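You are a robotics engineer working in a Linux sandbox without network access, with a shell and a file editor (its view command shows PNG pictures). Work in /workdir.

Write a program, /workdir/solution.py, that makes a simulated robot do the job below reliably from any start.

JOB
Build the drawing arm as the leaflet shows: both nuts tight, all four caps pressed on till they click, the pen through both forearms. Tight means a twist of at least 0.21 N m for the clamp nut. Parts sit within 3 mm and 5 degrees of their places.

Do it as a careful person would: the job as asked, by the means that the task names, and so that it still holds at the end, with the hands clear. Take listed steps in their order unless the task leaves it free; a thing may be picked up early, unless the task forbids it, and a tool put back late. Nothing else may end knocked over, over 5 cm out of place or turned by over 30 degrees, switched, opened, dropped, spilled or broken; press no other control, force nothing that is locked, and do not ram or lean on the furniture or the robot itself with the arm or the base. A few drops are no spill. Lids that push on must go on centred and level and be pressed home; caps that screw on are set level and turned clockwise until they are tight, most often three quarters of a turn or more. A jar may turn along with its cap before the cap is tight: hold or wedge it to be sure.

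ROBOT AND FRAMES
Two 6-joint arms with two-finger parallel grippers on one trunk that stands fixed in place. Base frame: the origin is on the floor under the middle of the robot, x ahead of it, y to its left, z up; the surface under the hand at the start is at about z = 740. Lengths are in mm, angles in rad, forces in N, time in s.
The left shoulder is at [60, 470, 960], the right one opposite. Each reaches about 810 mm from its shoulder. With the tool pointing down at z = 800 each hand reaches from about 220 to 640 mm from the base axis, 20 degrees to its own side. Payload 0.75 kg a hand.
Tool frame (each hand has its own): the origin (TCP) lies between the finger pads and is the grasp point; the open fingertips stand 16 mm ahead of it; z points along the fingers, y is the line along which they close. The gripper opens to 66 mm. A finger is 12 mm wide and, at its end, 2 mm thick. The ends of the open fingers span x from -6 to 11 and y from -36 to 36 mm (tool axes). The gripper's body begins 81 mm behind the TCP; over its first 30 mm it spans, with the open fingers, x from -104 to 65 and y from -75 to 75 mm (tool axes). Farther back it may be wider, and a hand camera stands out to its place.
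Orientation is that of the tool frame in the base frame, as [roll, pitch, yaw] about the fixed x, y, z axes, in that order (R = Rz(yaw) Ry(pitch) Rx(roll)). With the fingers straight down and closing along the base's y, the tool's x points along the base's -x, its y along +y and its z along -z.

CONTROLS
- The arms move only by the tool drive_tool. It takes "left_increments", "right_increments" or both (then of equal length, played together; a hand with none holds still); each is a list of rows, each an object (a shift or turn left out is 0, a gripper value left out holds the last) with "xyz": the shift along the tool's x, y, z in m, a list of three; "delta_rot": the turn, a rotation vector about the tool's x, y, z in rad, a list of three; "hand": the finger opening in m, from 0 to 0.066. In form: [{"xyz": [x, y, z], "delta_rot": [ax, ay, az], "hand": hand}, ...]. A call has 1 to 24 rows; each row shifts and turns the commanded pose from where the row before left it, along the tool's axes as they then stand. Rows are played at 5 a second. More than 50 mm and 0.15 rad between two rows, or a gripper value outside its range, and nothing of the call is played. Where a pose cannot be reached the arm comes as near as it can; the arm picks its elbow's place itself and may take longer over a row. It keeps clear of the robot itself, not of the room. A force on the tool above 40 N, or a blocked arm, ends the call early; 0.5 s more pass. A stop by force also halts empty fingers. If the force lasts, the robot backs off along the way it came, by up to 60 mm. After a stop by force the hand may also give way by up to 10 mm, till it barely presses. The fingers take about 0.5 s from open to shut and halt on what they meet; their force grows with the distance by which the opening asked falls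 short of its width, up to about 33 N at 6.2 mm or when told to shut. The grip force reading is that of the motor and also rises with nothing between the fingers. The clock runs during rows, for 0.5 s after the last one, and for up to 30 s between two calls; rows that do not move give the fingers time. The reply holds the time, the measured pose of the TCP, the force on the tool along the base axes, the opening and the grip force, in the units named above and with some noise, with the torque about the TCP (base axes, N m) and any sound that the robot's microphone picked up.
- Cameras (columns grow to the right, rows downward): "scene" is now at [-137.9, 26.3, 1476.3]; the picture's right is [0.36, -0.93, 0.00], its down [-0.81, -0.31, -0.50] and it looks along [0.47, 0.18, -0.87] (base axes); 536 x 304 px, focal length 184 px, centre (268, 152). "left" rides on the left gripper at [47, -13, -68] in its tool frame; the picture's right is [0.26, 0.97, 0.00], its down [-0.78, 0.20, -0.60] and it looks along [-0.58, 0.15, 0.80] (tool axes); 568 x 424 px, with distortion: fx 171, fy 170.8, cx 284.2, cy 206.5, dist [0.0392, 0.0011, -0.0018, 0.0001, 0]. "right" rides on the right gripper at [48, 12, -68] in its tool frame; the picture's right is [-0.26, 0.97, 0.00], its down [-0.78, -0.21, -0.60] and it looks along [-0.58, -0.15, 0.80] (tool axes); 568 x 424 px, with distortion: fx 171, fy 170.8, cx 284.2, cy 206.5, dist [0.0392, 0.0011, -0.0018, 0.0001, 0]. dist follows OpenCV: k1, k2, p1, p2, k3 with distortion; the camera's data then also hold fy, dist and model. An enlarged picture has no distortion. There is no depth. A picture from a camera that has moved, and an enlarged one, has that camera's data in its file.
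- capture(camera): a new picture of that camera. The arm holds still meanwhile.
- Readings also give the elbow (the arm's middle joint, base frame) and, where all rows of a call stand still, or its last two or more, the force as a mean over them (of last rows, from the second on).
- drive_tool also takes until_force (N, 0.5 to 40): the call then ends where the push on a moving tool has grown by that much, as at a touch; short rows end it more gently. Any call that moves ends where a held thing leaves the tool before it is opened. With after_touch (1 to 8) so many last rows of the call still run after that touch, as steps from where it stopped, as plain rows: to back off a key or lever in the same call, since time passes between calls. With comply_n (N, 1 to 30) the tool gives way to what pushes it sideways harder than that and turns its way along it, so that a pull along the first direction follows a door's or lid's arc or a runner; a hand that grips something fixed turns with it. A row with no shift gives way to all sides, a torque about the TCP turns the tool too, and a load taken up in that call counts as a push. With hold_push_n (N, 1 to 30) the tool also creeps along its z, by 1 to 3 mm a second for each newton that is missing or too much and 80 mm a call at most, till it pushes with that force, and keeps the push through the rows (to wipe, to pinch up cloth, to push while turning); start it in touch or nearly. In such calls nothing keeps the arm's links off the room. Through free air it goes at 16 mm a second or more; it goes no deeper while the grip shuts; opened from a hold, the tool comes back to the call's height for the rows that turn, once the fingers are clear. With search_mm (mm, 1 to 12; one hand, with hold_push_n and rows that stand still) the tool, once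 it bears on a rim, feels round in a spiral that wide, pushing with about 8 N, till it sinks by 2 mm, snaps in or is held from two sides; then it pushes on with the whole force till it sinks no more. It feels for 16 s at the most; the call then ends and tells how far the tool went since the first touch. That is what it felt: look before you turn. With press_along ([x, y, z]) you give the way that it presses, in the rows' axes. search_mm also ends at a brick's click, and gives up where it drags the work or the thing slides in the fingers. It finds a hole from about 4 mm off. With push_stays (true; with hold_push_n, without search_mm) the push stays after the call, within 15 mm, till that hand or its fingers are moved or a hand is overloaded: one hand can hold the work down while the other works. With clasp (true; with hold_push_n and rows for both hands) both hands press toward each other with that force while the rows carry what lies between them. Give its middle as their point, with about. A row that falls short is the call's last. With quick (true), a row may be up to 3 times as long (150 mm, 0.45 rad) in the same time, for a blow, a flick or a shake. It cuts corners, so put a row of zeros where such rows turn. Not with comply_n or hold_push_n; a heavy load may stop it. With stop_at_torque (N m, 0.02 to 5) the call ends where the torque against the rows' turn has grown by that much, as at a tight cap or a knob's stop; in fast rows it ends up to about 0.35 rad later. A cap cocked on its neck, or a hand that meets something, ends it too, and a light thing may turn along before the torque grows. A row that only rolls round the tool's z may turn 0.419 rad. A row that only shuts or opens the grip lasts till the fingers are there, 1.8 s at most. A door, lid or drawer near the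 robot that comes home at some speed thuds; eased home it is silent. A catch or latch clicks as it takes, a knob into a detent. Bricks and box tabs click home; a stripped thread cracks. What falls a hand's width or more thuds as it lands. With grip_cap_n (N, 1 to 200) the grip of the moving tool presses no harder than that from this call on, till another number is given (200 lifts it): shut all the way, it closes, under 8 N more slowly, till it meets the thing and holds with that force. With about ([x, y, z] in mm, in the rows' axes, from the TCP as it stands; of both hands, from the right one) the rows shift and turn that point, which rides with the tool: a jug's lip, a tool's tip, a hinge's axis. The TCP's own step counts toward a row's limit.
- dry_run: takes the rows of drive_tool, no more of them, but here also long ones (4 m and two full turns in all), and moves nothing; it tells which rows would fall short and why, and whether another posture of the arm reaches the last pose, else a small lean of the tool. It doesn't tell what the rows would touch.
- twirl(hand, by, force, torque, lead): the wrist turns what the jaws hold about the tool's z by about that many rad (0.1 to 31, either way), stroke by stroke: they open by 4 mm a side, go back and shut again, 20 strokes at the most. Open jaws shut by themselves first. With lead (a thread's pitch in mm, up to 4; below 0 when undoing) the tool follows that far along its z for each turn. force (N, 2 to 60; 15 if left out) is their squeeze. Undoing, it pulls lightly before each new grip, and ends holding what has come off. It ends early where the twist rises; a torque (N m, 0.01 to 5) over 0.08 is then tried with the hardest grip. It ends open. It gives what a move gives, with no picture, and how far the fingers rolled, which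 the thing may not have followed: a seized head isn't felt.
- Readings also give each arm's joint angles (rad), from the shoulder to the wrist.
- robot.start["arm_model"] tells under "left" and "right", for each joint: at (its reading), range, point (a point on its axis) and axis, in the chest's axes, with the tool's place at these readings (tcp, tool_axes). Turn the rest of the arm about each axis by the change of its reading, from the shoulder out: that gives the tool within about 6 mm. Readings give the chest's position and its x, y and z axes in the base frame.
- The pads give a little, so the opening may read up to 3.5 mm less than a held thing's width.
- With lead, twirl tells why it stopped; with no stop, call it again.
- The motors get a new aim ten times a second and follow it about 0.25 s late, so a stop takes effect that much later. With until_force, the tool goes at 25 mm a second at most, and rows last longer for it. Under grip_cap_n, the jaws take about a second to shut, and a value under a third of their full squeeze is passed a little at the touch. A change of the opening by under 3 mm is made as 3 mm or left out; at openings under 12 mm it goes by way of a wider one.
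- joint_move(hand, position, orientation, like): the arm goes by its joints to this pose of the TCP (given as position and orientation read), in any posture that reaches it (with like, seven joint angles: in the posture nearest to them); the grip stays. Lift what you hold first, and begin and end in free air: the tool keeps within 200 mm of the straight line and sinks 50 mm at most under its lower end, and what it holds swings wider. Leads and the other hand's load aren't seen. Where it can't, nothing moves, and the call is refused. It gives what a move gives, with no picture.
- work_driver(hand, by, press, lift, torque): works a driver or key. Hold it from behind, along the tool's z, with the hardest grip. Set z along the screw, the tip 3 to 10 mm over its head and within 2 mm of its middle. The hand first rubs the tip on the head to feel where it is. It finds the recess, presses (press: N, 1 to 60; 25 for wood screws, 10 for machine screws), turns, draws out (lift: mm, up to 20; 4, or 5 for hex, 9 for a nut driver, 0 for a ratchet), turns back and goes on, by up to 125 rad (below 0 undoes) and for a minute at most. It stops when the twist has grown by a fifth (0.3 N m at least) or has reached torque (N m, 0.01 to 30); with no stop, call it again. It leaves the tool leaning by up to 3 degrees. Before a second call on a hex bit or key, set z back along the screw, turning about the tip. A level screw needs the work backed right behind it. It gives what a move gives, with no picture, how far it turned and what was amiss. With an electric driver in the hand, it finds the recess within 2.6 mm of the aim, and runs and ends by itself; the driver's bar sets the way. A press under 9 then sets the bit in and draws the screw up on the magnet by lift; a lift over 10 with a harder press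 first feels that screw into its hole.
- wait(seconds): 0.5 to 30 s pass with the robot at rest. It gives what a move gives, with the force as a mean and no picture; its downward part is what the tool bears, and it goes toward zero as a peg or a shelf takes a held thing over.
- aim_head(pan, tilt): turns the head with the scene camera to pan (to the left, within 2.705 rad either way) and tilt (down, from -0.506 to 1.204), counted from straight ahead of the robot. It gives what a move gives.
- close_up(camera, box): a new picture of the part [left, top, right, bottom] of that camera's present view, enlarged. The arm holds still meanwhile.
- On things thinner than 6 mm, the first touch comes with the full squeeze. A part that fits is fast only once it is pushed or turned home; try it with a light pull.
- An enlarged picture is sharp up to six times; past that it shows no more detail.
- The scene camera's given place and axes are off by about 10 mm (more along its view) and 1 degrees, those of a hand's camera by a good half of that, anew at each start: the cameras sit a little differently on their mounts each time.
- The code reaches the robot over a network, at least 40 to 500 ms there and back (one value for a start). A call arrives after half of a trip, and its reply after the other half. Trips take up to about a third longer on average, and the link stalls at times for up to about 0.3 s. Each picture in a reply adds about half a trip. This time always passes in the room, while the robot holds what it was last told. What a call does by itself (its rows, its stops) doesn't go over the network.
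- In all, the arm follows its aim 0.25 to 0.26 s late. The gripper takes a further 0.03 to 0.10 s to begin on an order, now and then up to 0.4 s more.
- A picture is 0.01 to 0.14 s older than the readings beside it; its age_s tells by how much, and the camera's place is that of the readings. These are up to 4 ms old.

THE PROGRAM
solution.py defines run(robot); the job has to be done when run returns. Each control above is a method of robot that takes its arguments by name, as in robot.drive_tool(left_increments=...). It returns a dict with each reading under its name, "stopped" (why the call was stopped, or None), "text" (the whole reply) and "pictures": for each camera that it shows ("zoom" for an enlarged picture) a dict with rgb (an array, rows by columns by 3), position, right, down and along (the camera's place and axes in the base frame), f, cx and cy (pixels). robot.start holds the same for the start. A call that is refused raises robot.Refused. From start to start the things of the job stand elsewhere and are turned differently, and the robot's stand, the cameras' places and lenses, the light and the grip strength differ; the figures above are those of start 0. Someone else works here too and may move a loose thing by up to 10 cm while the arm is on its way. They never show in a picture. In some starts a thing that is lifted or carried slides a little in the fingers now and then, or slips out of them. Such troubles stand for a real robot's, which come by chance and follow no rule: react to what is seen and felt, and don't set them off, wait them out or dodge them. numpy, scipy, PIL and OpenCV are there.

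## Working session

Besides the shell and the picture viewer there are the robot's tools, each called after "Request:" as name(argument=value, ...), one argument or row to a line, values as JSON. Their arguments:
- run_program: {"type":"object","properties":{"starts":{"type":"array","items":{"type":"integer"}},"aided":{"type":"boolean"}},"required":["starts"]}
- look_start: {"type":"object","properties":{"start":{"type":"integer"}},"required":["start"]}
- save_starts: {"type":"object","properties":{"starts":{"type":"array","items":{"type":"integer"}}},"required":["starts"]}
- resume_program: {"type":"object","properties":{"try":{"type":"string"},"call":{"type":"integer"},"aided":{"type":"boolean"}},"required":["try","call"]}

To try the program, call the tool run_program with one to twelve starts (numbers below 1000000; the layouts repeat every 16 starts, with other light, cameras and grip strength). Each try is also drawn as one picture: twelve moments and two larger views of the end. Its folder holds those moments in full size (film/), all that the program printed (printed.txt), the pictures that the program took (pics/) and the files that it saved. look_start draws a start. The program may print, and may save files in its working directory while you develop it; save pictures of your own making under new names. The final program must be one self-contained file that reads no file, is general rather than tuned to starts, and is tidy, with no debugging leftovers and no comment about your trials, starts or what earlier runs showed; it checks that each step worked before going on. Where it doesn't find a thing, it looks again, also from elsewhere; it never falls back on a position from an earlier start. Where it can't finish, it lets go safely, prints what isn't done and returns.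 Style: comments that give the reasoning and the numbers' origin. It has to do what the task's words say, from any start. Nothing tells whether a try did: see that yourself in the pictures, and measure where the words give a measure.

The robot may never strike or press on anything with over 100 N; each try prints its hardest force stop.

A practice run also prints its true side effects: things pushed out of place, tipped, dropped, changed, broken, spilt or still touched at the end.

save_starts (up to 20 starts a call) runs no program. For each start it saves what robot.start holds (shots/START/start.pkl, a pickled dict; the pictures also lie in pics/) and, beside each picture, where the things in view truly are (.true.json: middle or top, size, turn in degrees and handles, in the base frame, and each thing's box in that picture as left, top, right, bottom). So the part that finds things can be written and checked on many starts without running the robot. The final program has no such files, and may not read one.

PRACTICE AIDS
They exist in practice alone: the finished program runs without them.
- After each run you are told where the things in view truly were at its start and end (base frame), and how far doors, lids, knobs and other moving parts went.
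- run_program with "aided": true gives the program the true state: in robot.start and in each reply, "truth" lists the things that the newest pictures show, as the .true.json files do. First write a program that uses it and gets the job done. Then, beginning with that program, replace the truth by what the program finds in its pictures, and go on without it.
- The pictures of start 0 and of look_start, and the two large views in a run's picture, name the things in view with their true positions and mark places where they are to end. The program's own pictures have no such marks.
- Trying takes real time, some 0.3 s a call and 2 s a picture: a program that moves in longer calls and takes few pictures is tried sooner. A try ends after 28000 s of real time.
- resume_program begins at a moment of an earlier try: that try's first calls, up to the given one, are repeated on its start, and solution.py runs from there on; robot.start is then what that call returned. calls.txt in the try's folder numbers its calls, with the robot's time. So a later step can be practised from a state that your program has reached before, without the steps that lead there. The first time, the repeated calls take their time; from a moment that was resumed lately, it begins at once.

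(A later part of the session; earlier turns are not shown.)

```bash
cd /workdir && cat src/f_world.py | head -420
```

```text
# ----------------------------------------------------------------------------------------------
# The world: where everything is believed to be, and how parts are found in pictures.
# ----------------------------------------------------------------------------------------------

class Part:
    def __init__(self, kind, pose):
        self.kind, self.shape, self.pose = kind, kind.shape, pose
        self.seated = False

    @property
    def middle(self):
        return at(self.pose, self.kind.middle)


class World:
    def __init__(self, base):
        self.base = self.mat = self.leaflet = base
        self.parts = []
        self.stands = {}  # for each kind that is kept on a stand, its pose there
        self.seats = {}  # for each (kind, step) whose part has been brought to its seat, that seat in the base's frame
        self.failed = []  # poses of a hand at which something went wrong
        self.refuted = []  # (kind, place) where a closer look found no such part

    def loose(self):
        return [part for part in self.parts if not part.seated]

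    def akin(self, part):
        """The other parts that have a part's paint."""
        return [other for other in self.parts if other is not part and other.kind.paints[0] == part.kind.paints[0]]

    def riders(self):
        """The parts on the base, as things that hide it."""
        return [(part.shape, part.pose, 1.0) for part in self.parts if part.seated]

    def move_base(self, pose):
        for part in self.parts:
            if part.seated:
                part.pose = pose @ inv(self.base) @ part.pose
        self.base = pose

    def level(self, points, margin=0.0):
        """The height of the table, the mat, the base's plate or the slate on it under each point."""
        x, y, _ = at(inv(self.mat), points).T
        (x0, y0, _), (x1, y1, _) = MAT_SHAPE.corners.min(0) - margin, MAT_SHAPE.corners.max(0) + margin
        heights = np.where((x > x0) & (x < x1) & (y > y0) & (y < y1), MAT, TABLE)
        decks = [(self.base, (117.5, 100), 10)] + [(part.pose, (55, 28), 16)
                                                   for part in self.parts if part.seated and part.kind is SLATE]
        for pose, half, height in decks:
            heights = np.where((np.abs(at(inv(pose), points)[..., :2]) < np.array(half) + margin).all(-1), MAT + height, heights)
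        return heights

    def in_bounds(self, point):
        """Whether a point is on the table, and before or beside the leaflet, whose drawings have the parts' colours."""
        x, y, _ = at(inv(self.mat), point)
        return -265 < x < (195 if abs(at(inv(self.leaflet), point)[1]) < 230 else 260) and -640 < y < 560

    def on_peg(self, kind, pose):
        """Whether the pen or the footed forearm is on its stand, as far as the head's camera can have placed that."""
        return (kind in STAND_DEPTH and kind in self.stands and tilt_of(pose) < 0.1
                and norm(gap(self.stands[kind], pose)[:3] / [16, 16, 5]) < 1)

    def oddness(self, kind, pose):
        """What to take off the likeness of an unusual pose: not upright, sunk in the mat or the part's stand, or in the air."""
        corners = at(pose, kind.shape.corners)
        odd = 0.04 * (tilt_of(pose) > 0.5) + 0.08 * ((np.minimum(self.level(corners, -4), MAT) - corners[:, 2]).max() > 6)
        if kind in self.stands:
            stand = self.stands[kind]
            if tilt_of(pose) < 0.1 and abs(pose[2, 3] - stand[2, 3]) < 3.5:
                near = norm(at(pose, kind.middle) - at(stand, kind.middle)) < kind.radius / 2
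                odd += 0.08 * (not (self.on_peg(kind, pose) if kind in STAND_DEPTH else near))
            else:
                odd += 0.08 * kind.stand[1].holds(at(inv(stand) @ pose, kind.shape.edges[:, :3]), -0.5)
        return odd

    def solids(self, *without):
        return ([(BASE, self.base)] + [(kind.stand[1], pose) for kind, pose in self.stands.items()]
                + [(part.shape, part.pose) for part in self.parts if part not in without])

    def blockers(self, point, *without):
        """What may hide things near a point."""
        return [(shape, pose, -0.3) for shape, pose in self.solids(*without)
                if np.linalg.norm(at(pose, shape.corners)[:, :2] - point[:2], axis=1).min() < 120]


def mat_gain(view, base):
    """What brings this camera's colours to the standard ones, from the mat on both sides of the base."""
    pixel = view.project(at(base, [(x, k * y, 0) for x in range(-150, 151, 15) for y in (112, 125) for k in (1, -1)]))
    pixel = pixel[view.inside(pixel)]
    return MAT_COLOUR / view.sample(pixel[None])[0]


def find_leaflet(view, mat):
    """How far along the mat's far edge the leaflet stands: in the middle of the drawings of the base on it."""
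    places = np.arange(-400, 400, 2.0)
    points = at(mat, [[(218 + 0.3 * z, y, z) for y in places] for z in range(20, 190, 2)])
    places = places[view.sample(view.project(points), view.painted(PRINTED_TEAL)).sum(0) > 3]
    return mat @ shift(y=(places.min() + places.max()) / 2 if len(places) else 0)


def likeness(view, kind, pose, blockers):
    """How well a pose explains a picture, up to 1: edges where they should be, and the paint inside them only."""
    _, pixel, normal, outline = edge_samples(view, kind.shape, pose, blockers)
    scale = view.f / max(at(inv(view.pose) @ pose, kind.middle)[2], 20)
    aside = max(2.0, scale) * normal
    for shape, shape_pose, _ in [(kind.shape, pose, 0), *view.blockers]:
        outline &= ~view.shows(pixel + aside, shape, shape_pose)
    if outline.sum() < 10:
        return 0.0
    place, strength = edge_candidates(view, pixel, normal, 4)
    edges = np.average(((strength > 0.05) & (np.abs(place) < max(1.0, 0.3 * scale))).any(1), weights=1 + outline)
    mask = view.painted(*kind.paints).astype(np.float32)
    inner, outer = (view.sample((pixel + k * aside)[None, outline], mask).mean() for k in (-1, 1))
    score = 0.6 * edges + 0.25 * inner + 0.15 * (1 - outer)
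    # A cap's two ends have the same outline. The hole must show at the one, and the dome be smooth at the other.
    facing = unit(at(inv(pose), view.pose[:3, 3]))[2]
    if kind.shape.mouths and abs(facing) > 0.45:
        _, pixel, normal, _ = edge_samples(view, kind.shape.mouths[int(facing > 0)], pose, blockers)
        if len(pixel) > 8:
            place, strength = edge_candidates(view, pixel, normal, int(scale) + 2)
            share = ((strength > 0.15) & (np.abs(place) < 0.5 + 0.7 * scale)).any(1).mean()
            score -= 0.4 * max(share - 0.35 if facing > 0 else 0.6 - share, 0)
    for paint, points in kind.marks:
        points, eye = np.array(points, float), view.pose[:3, 3]
        shown = ~kind.shape.hides(points, at(inv(pose), eye), -6) & view.inside(view.project(at(pose, points)))
        for other, other_pose, margin in [*view.blockers, *blockers]:
            shown &= ~other.hides(at(inv(other_pose) @ pose, points), at(inv(other_pose), eye), margin)
        if shown.any():
            share = view.sample(view.project(at(pose, points[None, shown])), view.painted(paint).astype(np.float32)).mean()
            score -= max(0.2 - share, 0)
    return float(score)


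def refine(views, kind, pose, blockers, lift=1.0, lean=0.01, reaches=(8, 4, 3)):
    """Fits a part that rests; lift (mm) and lean (rad) are the doubts of its height and its tilt."""
    pivot = frame(at(pose, kind.middle))
    offset = inv(pivot) @ pose
    pivot, _, _ = fit([(view, kind.shape, offset, blockers) for view in views], pivot, (8, 8, lift, lean, lean, 0.2), reaches)
    return pivot @ offset


Patch = collections.namedtuple('Patch', 'pixel point sample')  # its middle, the point of the part there, some of its pixels


def patches(view, world, kind):
    """The patches of a kind's paint that could be one of its parts by their size."""
    found = []
    for paint, points in kind.marks or [(kind.paints[0], [kind.middle])]:
        point, masks = np.mean(points, 0), [view.painted(paint)]
        middle = view.on_level(view.size / 2, MAT)
        depth = np.clip(at(inv(view.pose), middle)[2], 100, 900)
        scale, highest = view.f / depth, view.f / max(depth - 80, 60)  # px a mm on the mat, and on top of what is built
        if paint in (WHITE, GREY):
            # The table is nearly white too: keep what is brighter than its surroundings.
            value = view.hsv[..., 2]
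            masks.append(masks[0] & (value > 1.08 * cv2.blur(value, (int(2.6 * kind.radius * scale),) * 2)))
        least = 15 if len(kind.marks) > 1 else 3 * kind.radius  # mm2
        for mask in masks:
            mask = cv2.morphologyEx(mask, cv2.MORPH_OPEN, np.ones((max(3, int(1.5 * scale) | 1),) * 2))
            _, labels, stats, pixels = cv2.connectedComponentsWithStats(mask)
            for label, ((_, _, width, height, area), pixel) in list(enumerate(zip(stats, pixels)))[1:]:
                if (area > least * scale ** 2 and max(width, height) < 3 * kind.radius * highest
                        and world.in_bounds(view.on_level(pixel, MAT + max(point[2], 5)))
                        and all(norm(pixel - other.pixel) > 4 * scale for other in found)):
                    found.append(Patch(pixel, point, np.argwhere(labels == label)[::area // 150 + 1, ::-1]))
    return found


def guesses(view, world, kind, pixel, point):
    """Every way that a part may lie with that point behind a pixel. At first the long parts are on their stands."""
    poses, shelved = [], kind.stand and not world.parts
    for rest in kind.rests[:1] if shelved else kind.rests:
        upright = abs(rest[2, 2]) > 0.99
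        height = at(kind.lying(rest, 0, 0, 0, 0), point)[2]
        levels = {float(world.level(view.on_level(pixel, level + height))) for level in (TABLE, MAT, MAT + 10)}
        if kind.stand and rest is UPRIGHT:
            on_stand = MAT + kind.stand[0] + kind.shape.corners[:, 2].min()
            levels = {on_stand} if shelved else levels | {on_stand}
        for level, yaw in itertools.product(levels, np.arange(0, 2 * np.pi / (kind.fold if upright else 1), np.pi / 12)):
            pose = kind.lying(rest, 0, 0, level, yaw)
            poses.append(frame(view.on_level(pixel, level + height) - at(pose, point)) @ pose)
    # A part that lies over the mat's edge leans down toward the table.
    spot, compass = view.on_level(pixel, MAT + 10), np.array([X, Y, -X, -Y]) @ world.mat[:3, :3].T
    slope = np.minimum(world.level(spot + kind.radius * compass), MAT) @ compass
    if norm(slope) > 1 and not shelved:
        lean = turn(0.28 * cross(unit(slope), Z))
        poses += [frame(at(pose, point)) @ lean @ frame(-at(pose, point)) @ pose for pose in poses]
    return poses


def propped(view, terrain, kind, pixel, point):
    """How a part may lie on or against other things with that point behind a pixel: tilted until it is lowest."""
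    body = kind.shape.edges[::len(kind.shape.edges) // 70, :3] - point
    spots = view.on_level(pixel, np.arange(TABLE, MAT + 110, 1.5)[:, None])

    def dropped(axes, near):
        """Where along the line of sight it meets the ground, nearest to a given place: (its middle's height, place, axes)."""
        points = (spots[:, None] + body @ axes.T).reshape(-1, 3)
        free = (points[:, 2] > terrain.under(points, 0) - 0.8).reshape(len(spots), -1).all(1)
        stops = np.r_[np.flatnonzero(free[1:] & ~free[:-1]) + 1, len(spots) - 1 if not free[-1] else free.argmax()]
        place = stops[np.abs(stops - near).argmin()]
        return spots[place, 2] + axes[2] @ (kind.middle - point), place, axes

    poses = []
    for rest in kind.rests:
        for yaw in np.arange(0, 2 * np.pi / (kind.fold if abs(rest[2, 2]) > 0.99 else 1), np.pi / 12):
            for found in {found[1]: found for found in (dropped((turn(Z * yaw) @ rest)[:3, :3], near)
                                                        for near in (0, len(spots)))}.values():
                poses.append(frame(spots[found[1]] - found[2] @ point, found[2]))
                for step in (0.4, 0.2, 0.1, 0.05):
                    tilts = [step * np.array([x, y, 0]) for x in (0, -1, 1) for y in (0, -1, 1)]
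                    found = min((dropped(turn(tilt)[:3, :3] @ found[2], found[1]) for tilt in tilts), key=score_of)
                poses.append(frame(spots[found[1]] - found[2] @ point, found[2]))
    return poses


def explained(view, world, patch, part, without):
    """The share of a patch in which a part would show, and nothing else stands before it."""
    eye, rays = view.pose[:3, 3], view.rays(patch.sample)
    shown = part.shape.hides(at(inv(part.pose), eye + 3000 * rays), at(inv(part.pose), eye), 1.0)
    near = eye + rays * at(inv(view.pose) @ part.pose, part.shape.corners)[:, 2].min()
    for shape, pose, _ in world.blockers(part.middle, part, *without):
        shown &= ~shape.hides(at(inv(pose), near), at(inv(pose), eye), -1.5)
    return shown.mean()


def identify(view, world, kind, patch, without=()):
    """The likeliest pose of a part that shows as a patch: (likeness, pose)."""
    def judged(score, pose):
        return score - 0.6 * max(0.85 - explained(view, world, patch, Part(kind, pose), without), 0), pose

    found = [judged(*recognise(view, world, kind, guesses(view, world, kind, *patch[:2]), without))]
    for seat in [world.base @ seat for (other, _), seat in world.seats.items() if other is kind]:
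        spot = at(seat, patch.point)
        if norm(view.on_level(patch.pixel, spot[2]) - spot) < kind.radius + 10:
            found.append(judged(*recognise(view, world, kind, [shift(z=z) @ seat for z in (0, 4, 8)], without)))
    if max(found, key=score_of)[0] < 0.85 and world.parts:  # it may have fallen onto something
        poses = propped(view, Terrain(world, *without), kind, *patch[:2])
        blockers = world.blockers(at(poses[0], kind.middle), *without)
        slid = sorted((judged(*slide(view, kind.shape, pose, 5 + 0.3 * kind.radius, blockers)) for pose in poses), key=score_of)
        for _, pose in slid[-10:]:
            pose = loosely(view, kind, pose, blockers)
            found.append(judged(likeness(view, kind, pose, blockers) - world.oddness(kind, pose) - 0.04, pose))
    return max(found, key=score_of)


def loosely(view, kind, pose, blockers):
    """Fits a part that may lean by any angle."""
    for _ in range(2):
        pose = refine([view], kind, slide(view, kind.shape, pose, 0.2 * kind.radius, blockers)[1], blockers,
                      3, 0.2, (16, 12, 8, 4, 3))
    return pose


def claimed(view, world, patch, parts):
    """Whether a patch shows one of these parts."""
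    return any(explained(view, world, patch, part, ()) > 0.7 for part in parts)


def recognise(view, world, kind, poses, without=()):
    """The best of some guesses at a part's pose, fitted to a picture: (likeness, pose)."""
    blockers = world.blockers(at(poses[0], kind.middle), *without)
    slid = [slide(view, kind.shape, pose, 5 + 0.3 * kind.radius, blockers) for pose in poses]
    found, tried = [], []
    for _, pose in sorted(slid, key=score_of, reverse=True):
        # The best two guesses for each way of lying and each height are worth a fit.
        if sum(norm(pose[2] / [1, 1, 1, 40] - other) < 0.1 for other in tried) < 2:
            tried.append(pose[2] / [1, 1, 1, 40])
            pose = refine([view], kind, pose, blockers)
            found.append((likeness(view, kind, pose, blockers) - world.oddness(kind, pose), pose))
    score, pose = max(found, key=score_of)
    if 0.3 < score < 0.8 or score > 0.5 and np.ptp(world.level(at(pose, kind.shape.corners), 4)) > 0:  # over an edge, perhaps
        pose = loosely(view, kind, pose, blockers)
        found.append((likeness(view, kind, pose, blockers) - world.oddness(kind, pose) - 0.04, pose))
    return max(found, key=score_of)


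def find_parts(view, world):
    """The loose parts in a picture of the whole mat, as many of each kind as are still to be built in."""
    seated, parts = [part for part in world.parts if part.seated], []

    def rank(found):
        return found[0] - 0.2 * sum(kind is found[1].kind and norm(place - found[1].middle) < 10 for kind, place in world.refuted)

    # Most parts have stayed where they were, and what was known of those is kept.
    known = []
    for part in world.loose():
        score, pose = recognise(view, world, part.kind, [part.pose], [part])
        if norm(at(pose, part.kind.middle) - part.middle) < 5:
            known.append((score + 0.08, part))
    sure = [found[1] for found in known if rank(found) > 0.85]
    # The kinds with a plain paint of their own come first, so that their patches need not be tried for the others.
    for kind in (UPPER_ARM, FOOTED, PLAIN, ELBOW_CAP, SHAFT_CAP, PEN, NUT, SLATE, BAR, SERVO, RING):
        wanted = kind.count - sum(part.kind is kind for part in seated)
        found = [(score, part) for score, part in known if part.kind is kind]
        if sum(part.kind is kind for part in sure) < wanted:
            unsure = [part for part in world.loose() if part not in sure]
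            fits = [identify(view, world, kind, patch, unsure)
                    for patch in patches(view, world, kind) if not claimed(view, world, patch, seated + parts + sure)]
            found += [(score, Part(kind, pose)) for score, pose in fits]
        for score, part in sorted(found, key=rank, reverse=True):
            least = 0.7 if kind in (NUT, SHAFT_CAP) else 0.55  # the servos' band and the pen share their paints
            twin = any(view.shows(view.project([part.middle]), other.shape, other.pose)[0] or norm(other.middle - part.middle) < 8
                       for other in parts if other.kind is kind or part not in sure)
            if wanted and rank((score, part)) > least and not twin:
                parts.append(part)
                wanted -= 1
    return parts
```

```bash
cd /workdir && cat src/c_kit.py; cat an76.py; cat dev.py
```

```text
# ----------------------------------------------------------------------------------------------
# The kit. Sizes were measured on close-ups of the parts. A part's frame has z up as it is built
# in, with the origin on its underside, on the axis of the hole that it is put on by.
# The base's frame has its origin under the plate's middle and x toward the studs.
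# ----------------------------------------------------------------------------------------------

TABLE, MAT = 740.0, 750.0          # the table's top, and that of the mat which the kit lies on
STUD = np.array([67.0, 57.2])      # the left stud; the right side mirrors the left one
POCKET = np.array([52.7, 30.1])    # the left pocket's middle
SLATE_X = -76.2                    # the middle between the slate's guides
SHAFT_X = -10.0                    # a servo's shaft, from the servo's middle
UPPER, FORE = 65.0, 105.0          # from joint to joint on an upper arm and on a forearm


def base_shape():
    shape = Shape().box((-117.5, 117.5), (-100, 100), (2, 10), 0.8).box((90, 114), (-40, 40), (10, 22), 1.5)
    for side in (1, -1):
        x, y = STUD * [1, side]
        shape.cylinder(x, y, 7, 10, 45.2).cylinder(x, y, 4, 45.2, 68.1).rim(x, y, 69, 3)
        pocket = shift(*POCKET * [1, side])
        shape.box((-23.4, 23.4), (-13.35, 13.35), (10, 22), 0.3, pocket, solid=False)
        for k in (1, -1):
            shape.line(*at(pocket, [(-20.4, k * 10.4, 22), (20.4, k * 10.4, 22)]), Z, -k * Y)
            shape.line(*at(pocket, [(k * 20.4, -10.4, 22), (k * 20.4, 10.4, 22)]), Z, -k * X)
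            shape.join(Shape().box((-23.4, 23.4), (k * 10.4, k * 13.35), (10, 22), 0, pocket), edges=False)
            shape.join(Shape().box((k * 20.4, k * 23.4), (-13.35, 13.35), (10, 22), 0, pocket), edges=False)
            shape.box((SLATE_X + k * 28.8, SLATE_X + k * 33.8), (side * 30.2, side * 50), (10, 14), 0.3)
        shape.box((SLATE_X - 20, SLATE_X + 20), (side * 55.9, side * 60.9), (10, 14), 0.3)
    return shape


def servo_shape():
    def square(half, z):
        return at(flat(SHAFT_X, 0, z, np.pi / 4), [(half, half, 0), (-half, half, 0), (-half, -half, 0), (half, -half, 0)])

    shape = Shape(1).box((-20, 20), (-10, 10), (0, 36), 1)
    shape.join(Shape().cylinder(SHAFT_X, 0, 7.5, 36, 38), edges=False)  # black on black
    shape.taper(square(3.7, 38), square(3.7, 51.1)).taper(square(3.7, 51.1), square(2.85, 52))
    shape.cylinder(SHAFT_X, 0, 2.85, 52, 59).rim(SHAFT_X, 0, 60, 1.85)
    for z, k in itertools.product((14.3, 25.3), (1, -1)):  # the purple band
        shape.line((-19, k * 10, z), (19, k * 10, z), k * Y, k * Y).line((k * 20, -9, z), (k * 20, 9, z), k * X, k * X)
    return shape


def upper_arm_shape():
    shape = Shape(1).box((-9, 9), (-9, 9), (0, 14), 0.3).box((9, UPPER), (-9, 9), (0, 8), 0.6)
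    shape.cylinder(UPPER, 0, 9, 0, 8, 0.5).cylinder(UPPER, 0, 4, 8, 34.8).rim(UPPER, 0, 36, 2.8)
    for k in range(4):
        a, b, inward = at(turn(Z * k * np.pi / 2), [(3.9, -3.9, 14), (3.9, 3.9, 14), -X])
        shape.line(a, b, Z, inward)
    return shape


def forearm_shape(foot):
    shape = Shape(1).box((5, FORE - 8), (-7, 7), (0, 10), 0.8)
    shape.cylinder(0, 0, 9, 0, 10, 0.4).cylinder(FORE, 0, 11, 0, 10, 0.4)
    shape.rim(0, 0, 10, 4.2, hole=True, rounding=0.3).rim(FORE, 0, 10, 6, hole=True, rounding=0.3)
    return shape.cylinder(82.4, 0, 2.4, -40, 0, 0.8) if foot else shape


def cap_shape(radius, hole):
    shape = Shape(1).cylinder(0, 0, radius, 0, 10.9).rim(0, 0, 7.8, radius).rim(0, 0, 0, hole, -1, hole=True)
    shape.pieces[0] = np.vstack([shape.pieces[0], [0, 0, 13]])  # the dome's top
    shape.mouths = [Shape(1).rim(0, 0, 0, hole, -1), Shape(1).rim(0, 0, 10.9, hole)]
    return shape


def bush_shape(radius, hole, low, high, rounding):
    shape = Shape(1).cylinder(0, 0, radius, low, high, rounding)
    return shape.rim(0, 0, high, hole, hole=True, rounding=rounding).rim(0, 0, low, hole, -1, True, rounding)


def nut_shape():
    return bush_shape(13.95, 4.38, 4, 14, 0).cylinder(0, 0, 9, 0, 4).rim(0, 0, 0, 4.38, -1, hole=True)


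def bar_shape():
    shape = Shape(1).box((-70, 70), (-9, 9), (0, 8), 0.4)
    return shape.rim(STUD[1], 0, 8, 4.6, hole=True).rim(-STUD[1], 0, 8, 4.6, hole=True)


def pen_shape():
    shape = Shape(1).cylinder(0, 0, 5.5, 12, 105, 1.0)
    shape.pieces.append(np.zeros((1, 3)))  # the tip
    return shape


BASE = base_shape()
MAT_SHAPE = Shape(6).box((-187, 172), (-430, 430), (-10, 0))  # in the frame of the base as it first stands
# The leaflet (A3) stands behind the mat and leans back; these steps in the same frame take it in with room to spare.
LEAFLET = functools.reduce(lambda shape, z: shape.box((192 + 0.4 * z, 400), (-230, 230), (z, z + 25)),
                           range(0, 300, 25), Shape(99))

# Paints: hue (degrees), saturation and value, each from and to, with the mat's colour scaled to MAT_COLOUR.
MAT_COLOUR = np.array([105.0, 125.0, 140.0])
TEAL, PURPLE, GREEN = (160, 198, 0.43, 1, 0.2, 9), (250, 295, 0.3, 1, 0.15, 9), (105, 155, 0.3, 1, 0.15, 9)
YELLOW, ORANGE, RED = (40, 62, 0.55, 1, 0.35, 9), (14, 33, 0.55, 1, 0.35, 9), (340, 372, 0.4, 1, 0.2, 9)
BLUE, BLACK, BRASS = (208, 235, 0.5, 1, 0.25, 9), (0, 360, 0, 0.3, 0, 0.43), (30, 62, 0.5, 1, 0.12, 9)
WHITE, GREY, PRINTED_TEAL = (0, 360, 0, 0.16, 0.6, 9), (0, 360, 0, 0.14, 0.3, 9), (150, 200, 0.2, 1, 0.1, 9)

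UPRIGHT, OVER = np.eye(4), turn(X * np.pi)
SIDES = [turn(X * np.pi / 2), turn(-X * np.pi / 2)]
ENDS = [turn(Y * np.pi / 2), turn(-Y * np.pi / 2)]


class Kind:
    """What is known about one kind of part.

    rests: the ways it can lie. fold: how many turns about its z look alike (24 for round parts).
    grips: (middle of the pads, line of closing, width, cost). stand: (height it is kept at, the stand's shape).
    marks: (paint, points that show it) to find the part by, where that is not simply its one paint at its middle.
    """

    def __init__(self, name, count, shape, paints, rests, fold, grips, stand=None, marks=()):
        self.name, self.count, self.shape, self.paints = name, count, shape, paints
        self.rests, self.fold, self.grips, self.stand, self.marks = rests, fold, grips, stand, marks
        self.middle = (shape.corners.min(0) + shape.corners.max(0)) / 2
        self.radius = float(np.linalg.norm(shape.corners - self.middle, axis=1).max())
        self.alike = [turn(Z * 2 * np.pi * k / fold) for k in range(fold)]

    def lying(self, rest, x, y, level, yaw):
        """Its pose when it lies on a level with its middle at x, y."""
        pose = turn(Z * yaw) @ rest
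        return frame([*([x, y] - at(pose, self.middle)[:2]), level - at(pose, self.shape.corners)[:, 2].min()]) @ pose


def along(places, height, width, lever=60):
    """Grips across a long part. The farther from its hole, the more a push on it turns the part in the fingers."""
    return [((x, 0, height), Y, width, abs(x) / 60 + max(abs(x) - lever, 0) / 8) for x in places]


FOREARM_GRIPS = along([22, 38, 54], 6, 14, 18) + [((0, 0, 7), turn(Z * a)[:3, 1], 18, abs(a)) for a in (0, -0.2, 0.2, -0.4, 0.4)]


def sleepers(places, length):
    shape = Shape(3)
    for x in places:
        shape.box((x - 5, x + 5), (-length / 2, length / 2), (-8, -0.5))
    return 8.0, shape


SERVO = Kind('servo', 2, servo_shape(), [PURPLE, BLACK, BRASS], [UPRIGHT] + SIDES + ENDS, 1,
             along([0, 8], 20, 20)
             + [((0, 0, 20), X, 40, 0.2), ((0, 0, 27), X, 40, 0.4), ((0, 0, 27), Y, 20, 0.4), ((8, 0, 27), Y, 20, 0.5)],
             marks=[(BRASS, [(SHAFT_X, 0, z) for z in (43, 47, 51, 55)]),
                    (PURPLE, [(k * x, k * y, 20) for x, y in ((20, 0), (10, 10), (-10, 10)) for k in (1, -1)])])
SLATE = Kind('slate', 1, Shape().box((-55, 55), (-28, 28), (0, 6), 0.6), [WHITE], [UPRIGHT], 2,
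             along([0, -12, 12], 5.5, 56), sleepers((-35, 35), 68))
BAR = Kind('clamp bar', 1, bar_shape(), [GREY], [UPRIGHT], 2, along([0, -15, 15, -44, 44], 5.5, 18, 30), sleepers((-30, 30), 32))
NUT = Kind('nut', 2, nut_shape(), [PURPLE], [UPRIGHT, OVER, SIDES[0]], 24, [((0, 0, 8.5), Y, 28, 0)])
UPPER_ARM = Kind('upper arm', 2, upper_arm_shape(), [YELLOW], [UPRIGHT, turn(Y * 0.33) @ OVER] + SIDES, 1,
                 along([0], 7, 18) + along([18, 32, 46], 5.5, 18, 13)
                 + [((0, 0, 10.5), Y, 18, 0.15), ((UPPER, 0, 25), X, 8, 4.5), ((32, 0, 4), Z, 8, 4.5)])
SHAFT_CAP = Kind('shaft cap', 2, cap_shape(9, 3.6), [GREEN], [UPRIGHT, OVER, SIDES[0]], 24, [((0, 0, 6.5), Y, 18, 0)])
RING = Kind('ring', 2, bush_shape(9, 4.2, 0, 10, 0.4), [WHITE, GREY], [UPRIGHT, SIDES[0]], 24,  # grey where it is in shade
            [((0, 0, 5.5), Y, 18, 0)])
FOOTED = Kind('footed forearm', 1, forearm_shape(True), [BLUE], [UPRIGHT, OVER] + SIDES, 1,
              FOREARM_GRIPS + [((82.4, 0, -22), X, 4.8, 4.5)] + [((x, 0, 5), Z, 10, 4.5) for x in (25, 55)],
              (40.0, Shape(3).cylinder(0, 0, 8, -40, -0.5).cylinder(0, 0, 3.5, -0.5, 10)))
PLAIN = Kind('plain forearm', 1, forearm_shape(False), [ORANGE], [UPRIGHT], 1,
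             FOREARM_GRIPS, sleepers((23, 83), 32))
ELBOW_CAP = Kind('elbow cap', 2, cap_shape(7.5, 4.7), [RED], [UPRIGHT, OVER, SIDES[0]], 24, [((0, 0, 6.5), Y, 15, 0)])
PEN = Kind('pen', 1, pen_shape(), [GREEN], [UPRIGHT, SIDES[0]], 24, [((0, 0, 88), Y, 11, 0), ((0, 0, 76), Y, 11, 0.3)],
           (0.0, Shape(3).box((-17, 17), (-17, 17), (0, 36))), [(GREEN, [(0, 0, z) for z in (45, 70, 95)])])
STAND_DEPTH = {FOOTED: 10.5, PEN: 36.0}  # these two stay upright only on their stands, which they go into this deep


@functools.lru_cache(None)
def fingers_shape(opening, bulge=10):
    """Both fingers in the tool's frame: a wedge at the tip, and a thicker root behind it.

    The roots' bulge toward the camera is a safe bound for keeping clear of things; what they hide is judged without it.
    """
    shape = Shape(2)
    for side in (1, -1):
        def section(z, x0, x1, thickness):
            inner, outer = side * (opening / 2 + 0.2), side * (opening / 2 + 0.2 + thickness)
            return [(x0, inner, z), (x1, inner, z), (x1, outer, z), (x0, outer, z)]
        shape.taper(section(16, -1.6, 8.2, 2.5), section(-35, -11.3, 21.2, 13.7))
        shape.taper(section(-35, -11.3, 21 + 0.6 * bulge, 15), section(-55, -16, 21 + bulge, 20))
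        shape.taper(section(-55, -16, 21 + bulge, 20), section(-81, -20, 22, 20))
    return shape


# The gripper's body within the bounds that the robot's description gives: the fingers' rail, the
# bracket on the -x side, and the hand's camera on its stalk.
PALM_BOXES = [((-34, 34), (-79, 79), (-115, -80)), ((-104, -25), (-26, 26), (-150, -83)),
              ((25, 64), (-26, 26), (-95, -58)), ((-45, 45), (-45, 45), (-230, -88))]
PALM = functools.reduce(lambda shape, box: shape.box(*box), PALM_BOXES, Shape(5))
PALM_POINTS = np.array([point for box in PALM_BOXES
                        for point in itertools.product(*(np.linspace(a, b, int((b - a) / 14) + 2) for a, b in box))
                        if any(value in ends for value, ends in zip(point, box))])
PAD = np.array([3.4, 0, 12])  # the point of the pads that a part is gripped at
from dev import *
import dev,time
BS={0:(465,50),6:(465,50),9:(465,50),11:(465,50),1:(465,0),2:(465,0),3:(515,-100),4:(515,-50),5:(465,-50),14:(465,-50),7:(515,0),10:(515,0),8:(465,-100),12:(415,-100),13:(565,-150),15:(565,-50)}
def first_survey(run):
    n=int(run.split('start')[1]); B=BS[n%16]; base=flat(B[0]+7.5,B[1],MAT,0)
    calls=[int(l.split()[0]) for l in open(f'runs/{run}/calls.txt') if 'close_up' in l or 'capture' in l]
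    files=sorted((f for f in os.listdir(f'runs/{run}/pics') if f.endswith('.json') and not f.startswith('000')),key=lambda f:int(f.split('_')[0]))
    sc=[c for c,f in zip(calls,files) if c<90 and json.load(open(f'runs/{run}/pics/'+f))['position'][2]>1350]
    cs=[min(c for c in sc if c>30)]
    while cs[-1]+1 in sc: cs.append(cs[-1]+1)
    view=View(stitch([pic_at(run,c) for c in cs])); w=World(base)
    seen=sight_base(view,w.base,0.5)[0]
    seen=fit([(view,shape,np.eye(4),()) for shape in (BASE,MAT_SHAPE)],seen,(10,10,10,.02,.02,.02),(12,8,4,3))[0]
    gain,eye=np.median(mat_gain(view,seen),0),w.base@inv(seen)@view.pose
    wide=View(pic_at(run,max(c for c in sc if c<30 and files[calls.index(c)].endswith('scene.json'))),gain); wide.pose=eye
    w.leaflet=find_leaflet(wide,w.mat)
    view.pose,view.gain=eye,gain
    return view,w
if __name__=='__main__':
    view,w=first_survey(sys.argv[1])
    parts=find_parts(view,w)
    for p in parts: print(p.kind.name,p.middle.round(),round(likeness(view,p.kind,p.pose,()),2))
    for kind in (SLATE,BAR):
        for p in patches(view,w,kind):
            if not claimed(view,w,p,[q for q in parts if q.kind not in (SLATE,BAR,SERVO,RING)]):
                s,pose=identify(view,w,kind,p); print('  ',kind.name,p.pixel.round(),round(s,2),at(pose,kind.middle).round())
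    m=view.painted(WHITE)
    cv2.imwrite('/tmp/m.png',np.vstack([draw(view,[(p.shape,p.pose) for p in parts]),cv2.rotate(cv2.cvtColor(m*255,cv2.COLOR_GRAY2BGR),cv2.ROTATE_180)]))
import pickle, sys, glob
for f in sorted(glob.glob('/workdir/src/*.py')): exec(compile(open(f).read(),f,'exec'))
from mont import mont
def draw(view,items,scale=1,rot=True):
    im=cv2.resize(view.rgb[...,::-1].copy(),None,fx=scale,fy=scale,interpolation=cv2.INTER_CUBIC)
    for it in items:
        sh,pose=it[:2]; bl=it[2] if len(it)>2 else ()
        _,px,n,o=edge_samples(view,sh,pose,bl)
        for p,oo in zip(px,o):
            q=tuple(int(round(v)) for v in (p+.5)*scale-.5)
            cv2.circle(im,q,0 if scale<2 else 1,(255,0,255) if oo else (0,0,255),-1)
    return cv2.rotate(im,cv2.ROTATE_180) if rot else im
def refine_dims(make,dims,views,poses,free,reaches=(6,4,3,2),spread=(30,30,30,.1,.1,.1),blockers=None):
    """alternate pose fit and dimension fit (numeric)"""
    dims=dict(dims)
    for reach in reaches:
        sh=make(**dims)
        poses=[fit([(v,sh,np.eye(4),())],p,spread,(reach,reach))[0] for v,p in zip(views,poses)]
        H=np.zeros((len(free)+6*len(views),)*2); g=np.zeros(len(H))
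        for k,(v,p) in enumerate(zip(views,poses)):
            pt,px,n,o=edge_samples(v,sh,p)
            pl,st=edge_candidates(v,px,n,reach)
            w=st*np.exp(-.5*(pl/max(reach/3,.7))**2); w/=w.sum(1,keepdims=True)+.15
            J=np.zeros((len(pt),len(H)))
            for j,name in enumerate(free):
                d=dict(dims); d[name]+=0.02
                pt2,px2,_,_=edge_samples(v,make(**d),p)
                from scipy.spatial import cKDTree
                dist,idx=cKDTree(pt2).query(pt)
                J[:,j]=np.where(dist<0.1,((px2[idx]-px)*n).sum(1)/0.02,0)
            for j in range(6):
                e=np.zeros(6); e[j]=1e-3 if j<3 else 1e-5
                J[:,len(free)+6*k+j]=((v.project(at(p@untwist(e),pt))-px)*n).sum(1)/e[j]
            H+=J.T@(J*w.sum(1,keepdims=True)); g+=J.T@(w*pl).sum(1)
        H+=np.diag([1.]*len(free)+list(1/np.square(spread))*len(views))
        x=np.linalg.solve(H,g)
        for j,name in enumerate(free): dims[name]+=x[j]
        poses=[p@untwist(x[len(free)+6*k:][:6]) for k,p in enumerate(poses)]
    sd=np.sqrt(np.diag(np.linalg.inv(H)))
    print(' '.join(f'{n}={dims[n]:.2f}({sd[j]*.5:.2f})' for j,n in enumerate(free)))
    return dims,poses
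def coarse(v,sh,p,reach=60):
    best=None
    for sc in (0.94,0.97,1,1.03,1.06):
        c=at(p,sh.corners.mean(0)); q=frame((c-v.pose[:3,3])*(sc-1))@p
        _,px,n,o=edge_samples(v,sh,q)
        d,s=slide(v,(px,n),reach)
        z=at(inv(v.pose),at(q,sh.corners.mean(0)))[2]
        q=frame(v.pose[:3,:3]@np.r_[d*z/v.f,0])@q
        q,share=fit([(v,sh,np.eye(4),())],q,(20,20,20,.04,.04,.04))
        if best is None or share>best[0]: best=(share,q)
    return best[1]
def defaults(make):
    import inspect
    return {k:v.default for k,v in inspect.signature(make).parameters.items()}
BOARD={**{k:(465,50) for k in(0,6,9,11)},1:(465,0),2:(465,0),3:(515,-100),4:(515,-50),5:(465,-50),14:(465,-50),7:(515,0),10:(515,0),8:(465,-100),12:(415,-100),13:(565,-150),15:(565,-50)}
import json, os
def note(*a): pass
def say(*a,**k): print(*a)
def load_ck(path):
    g=dict(globals()); src=open('/workdir/t/dbg.py').read().replace("open('log.txt','w')","open('/tmp/log.txt','w')"); exec(src,g); return g['restore'](None,path)
def pic(run,n,cam='zoom'):
    j=json.load(open(f'/workdir/runs/{run}/pics/{n:03d}_{cam}.json')); j['rgb']=cv2.imread(f'/workdir/runs/{run}/pics/{n:03d}_{cam}.png')[...,::-1].copy(); return j
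def hand_view(arm,p):
    view=View(p,arm.gain); view.angles=arm.chain.inverse(view.pose@inv(arm.given_mount)); view.tool=arm.pose_at(view.angles); view.pose=view.tool@arm.mount; return view
np.set_printoptions(suppress=True,linewidth=200,precision=2)
def tw(p): return twist(p)*[1,1,1,57.3,57.3,57.3]
def pic_at(run,call):
    calls=[int(l.split()[0]) for l in open(f'/workdir/runs/{run}/calls.txt') if 'close_up' in l or 'capture' in l]
    files=sorted((f for f in os.listdir(f'/workdir/runs/{run}/pics') if f.endswith('.png') and not f.startswith('000')),key=lambda f:int(f.split('_')[0]))
    n,cam=files[calls.index(call)][:-4].split('_'); return pic(run,int(n),cam)
def ck_before(run,call):
    ns=[int(f.split('ck_')[1][:-4]) for f in glob.glob(f'/workdir/runs/{run}/ck_*.pkl')]
    return load_ck(f'/workdir/runs/{run}/ck_{max(n for n in ns if n<=call)}.pkl')
def view_at(run,call,b=None):
    b=b or ck_before(run,call); p=pic_at(run,call)
    R=pickle.load(open(f'/workdir/runs/{run}/rec.pkl','rb')); side=[r for r in R if r[0]<call][-1][1]
    arm=b.arms[side=='right']; return b,arm,hand_view(arm,p)
def survey_at(run,call,b):
    L=[l for l in open(f'/workdir/runs/{run}/calls.txt')]
    calls=[int(l.split()[0]) for l in L if 'close_up' in l or 'capture' in l]
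    files=sorted((f for f in os.listdir(f'/workdir/runs/{run}/pics') if f.endswith('.json') and not f.startswith('000')),key=lambda f:int(f.split('_')[0]))
    sc=[c for c,f in zip(calls,files) if json.load(open(f'/workdir/runs/{run}/pics/'+f))['position'][2]>1350]
    first=min(c for c in sc if c>=call); cs=[first]
    while cs[-1]+1 in sc: cs.append(cs[-1]+1)
    v=View(stitch([pic_at(run,c) for c in cs])); v.pose,v.gain=b.eye,b.gain; return v
```

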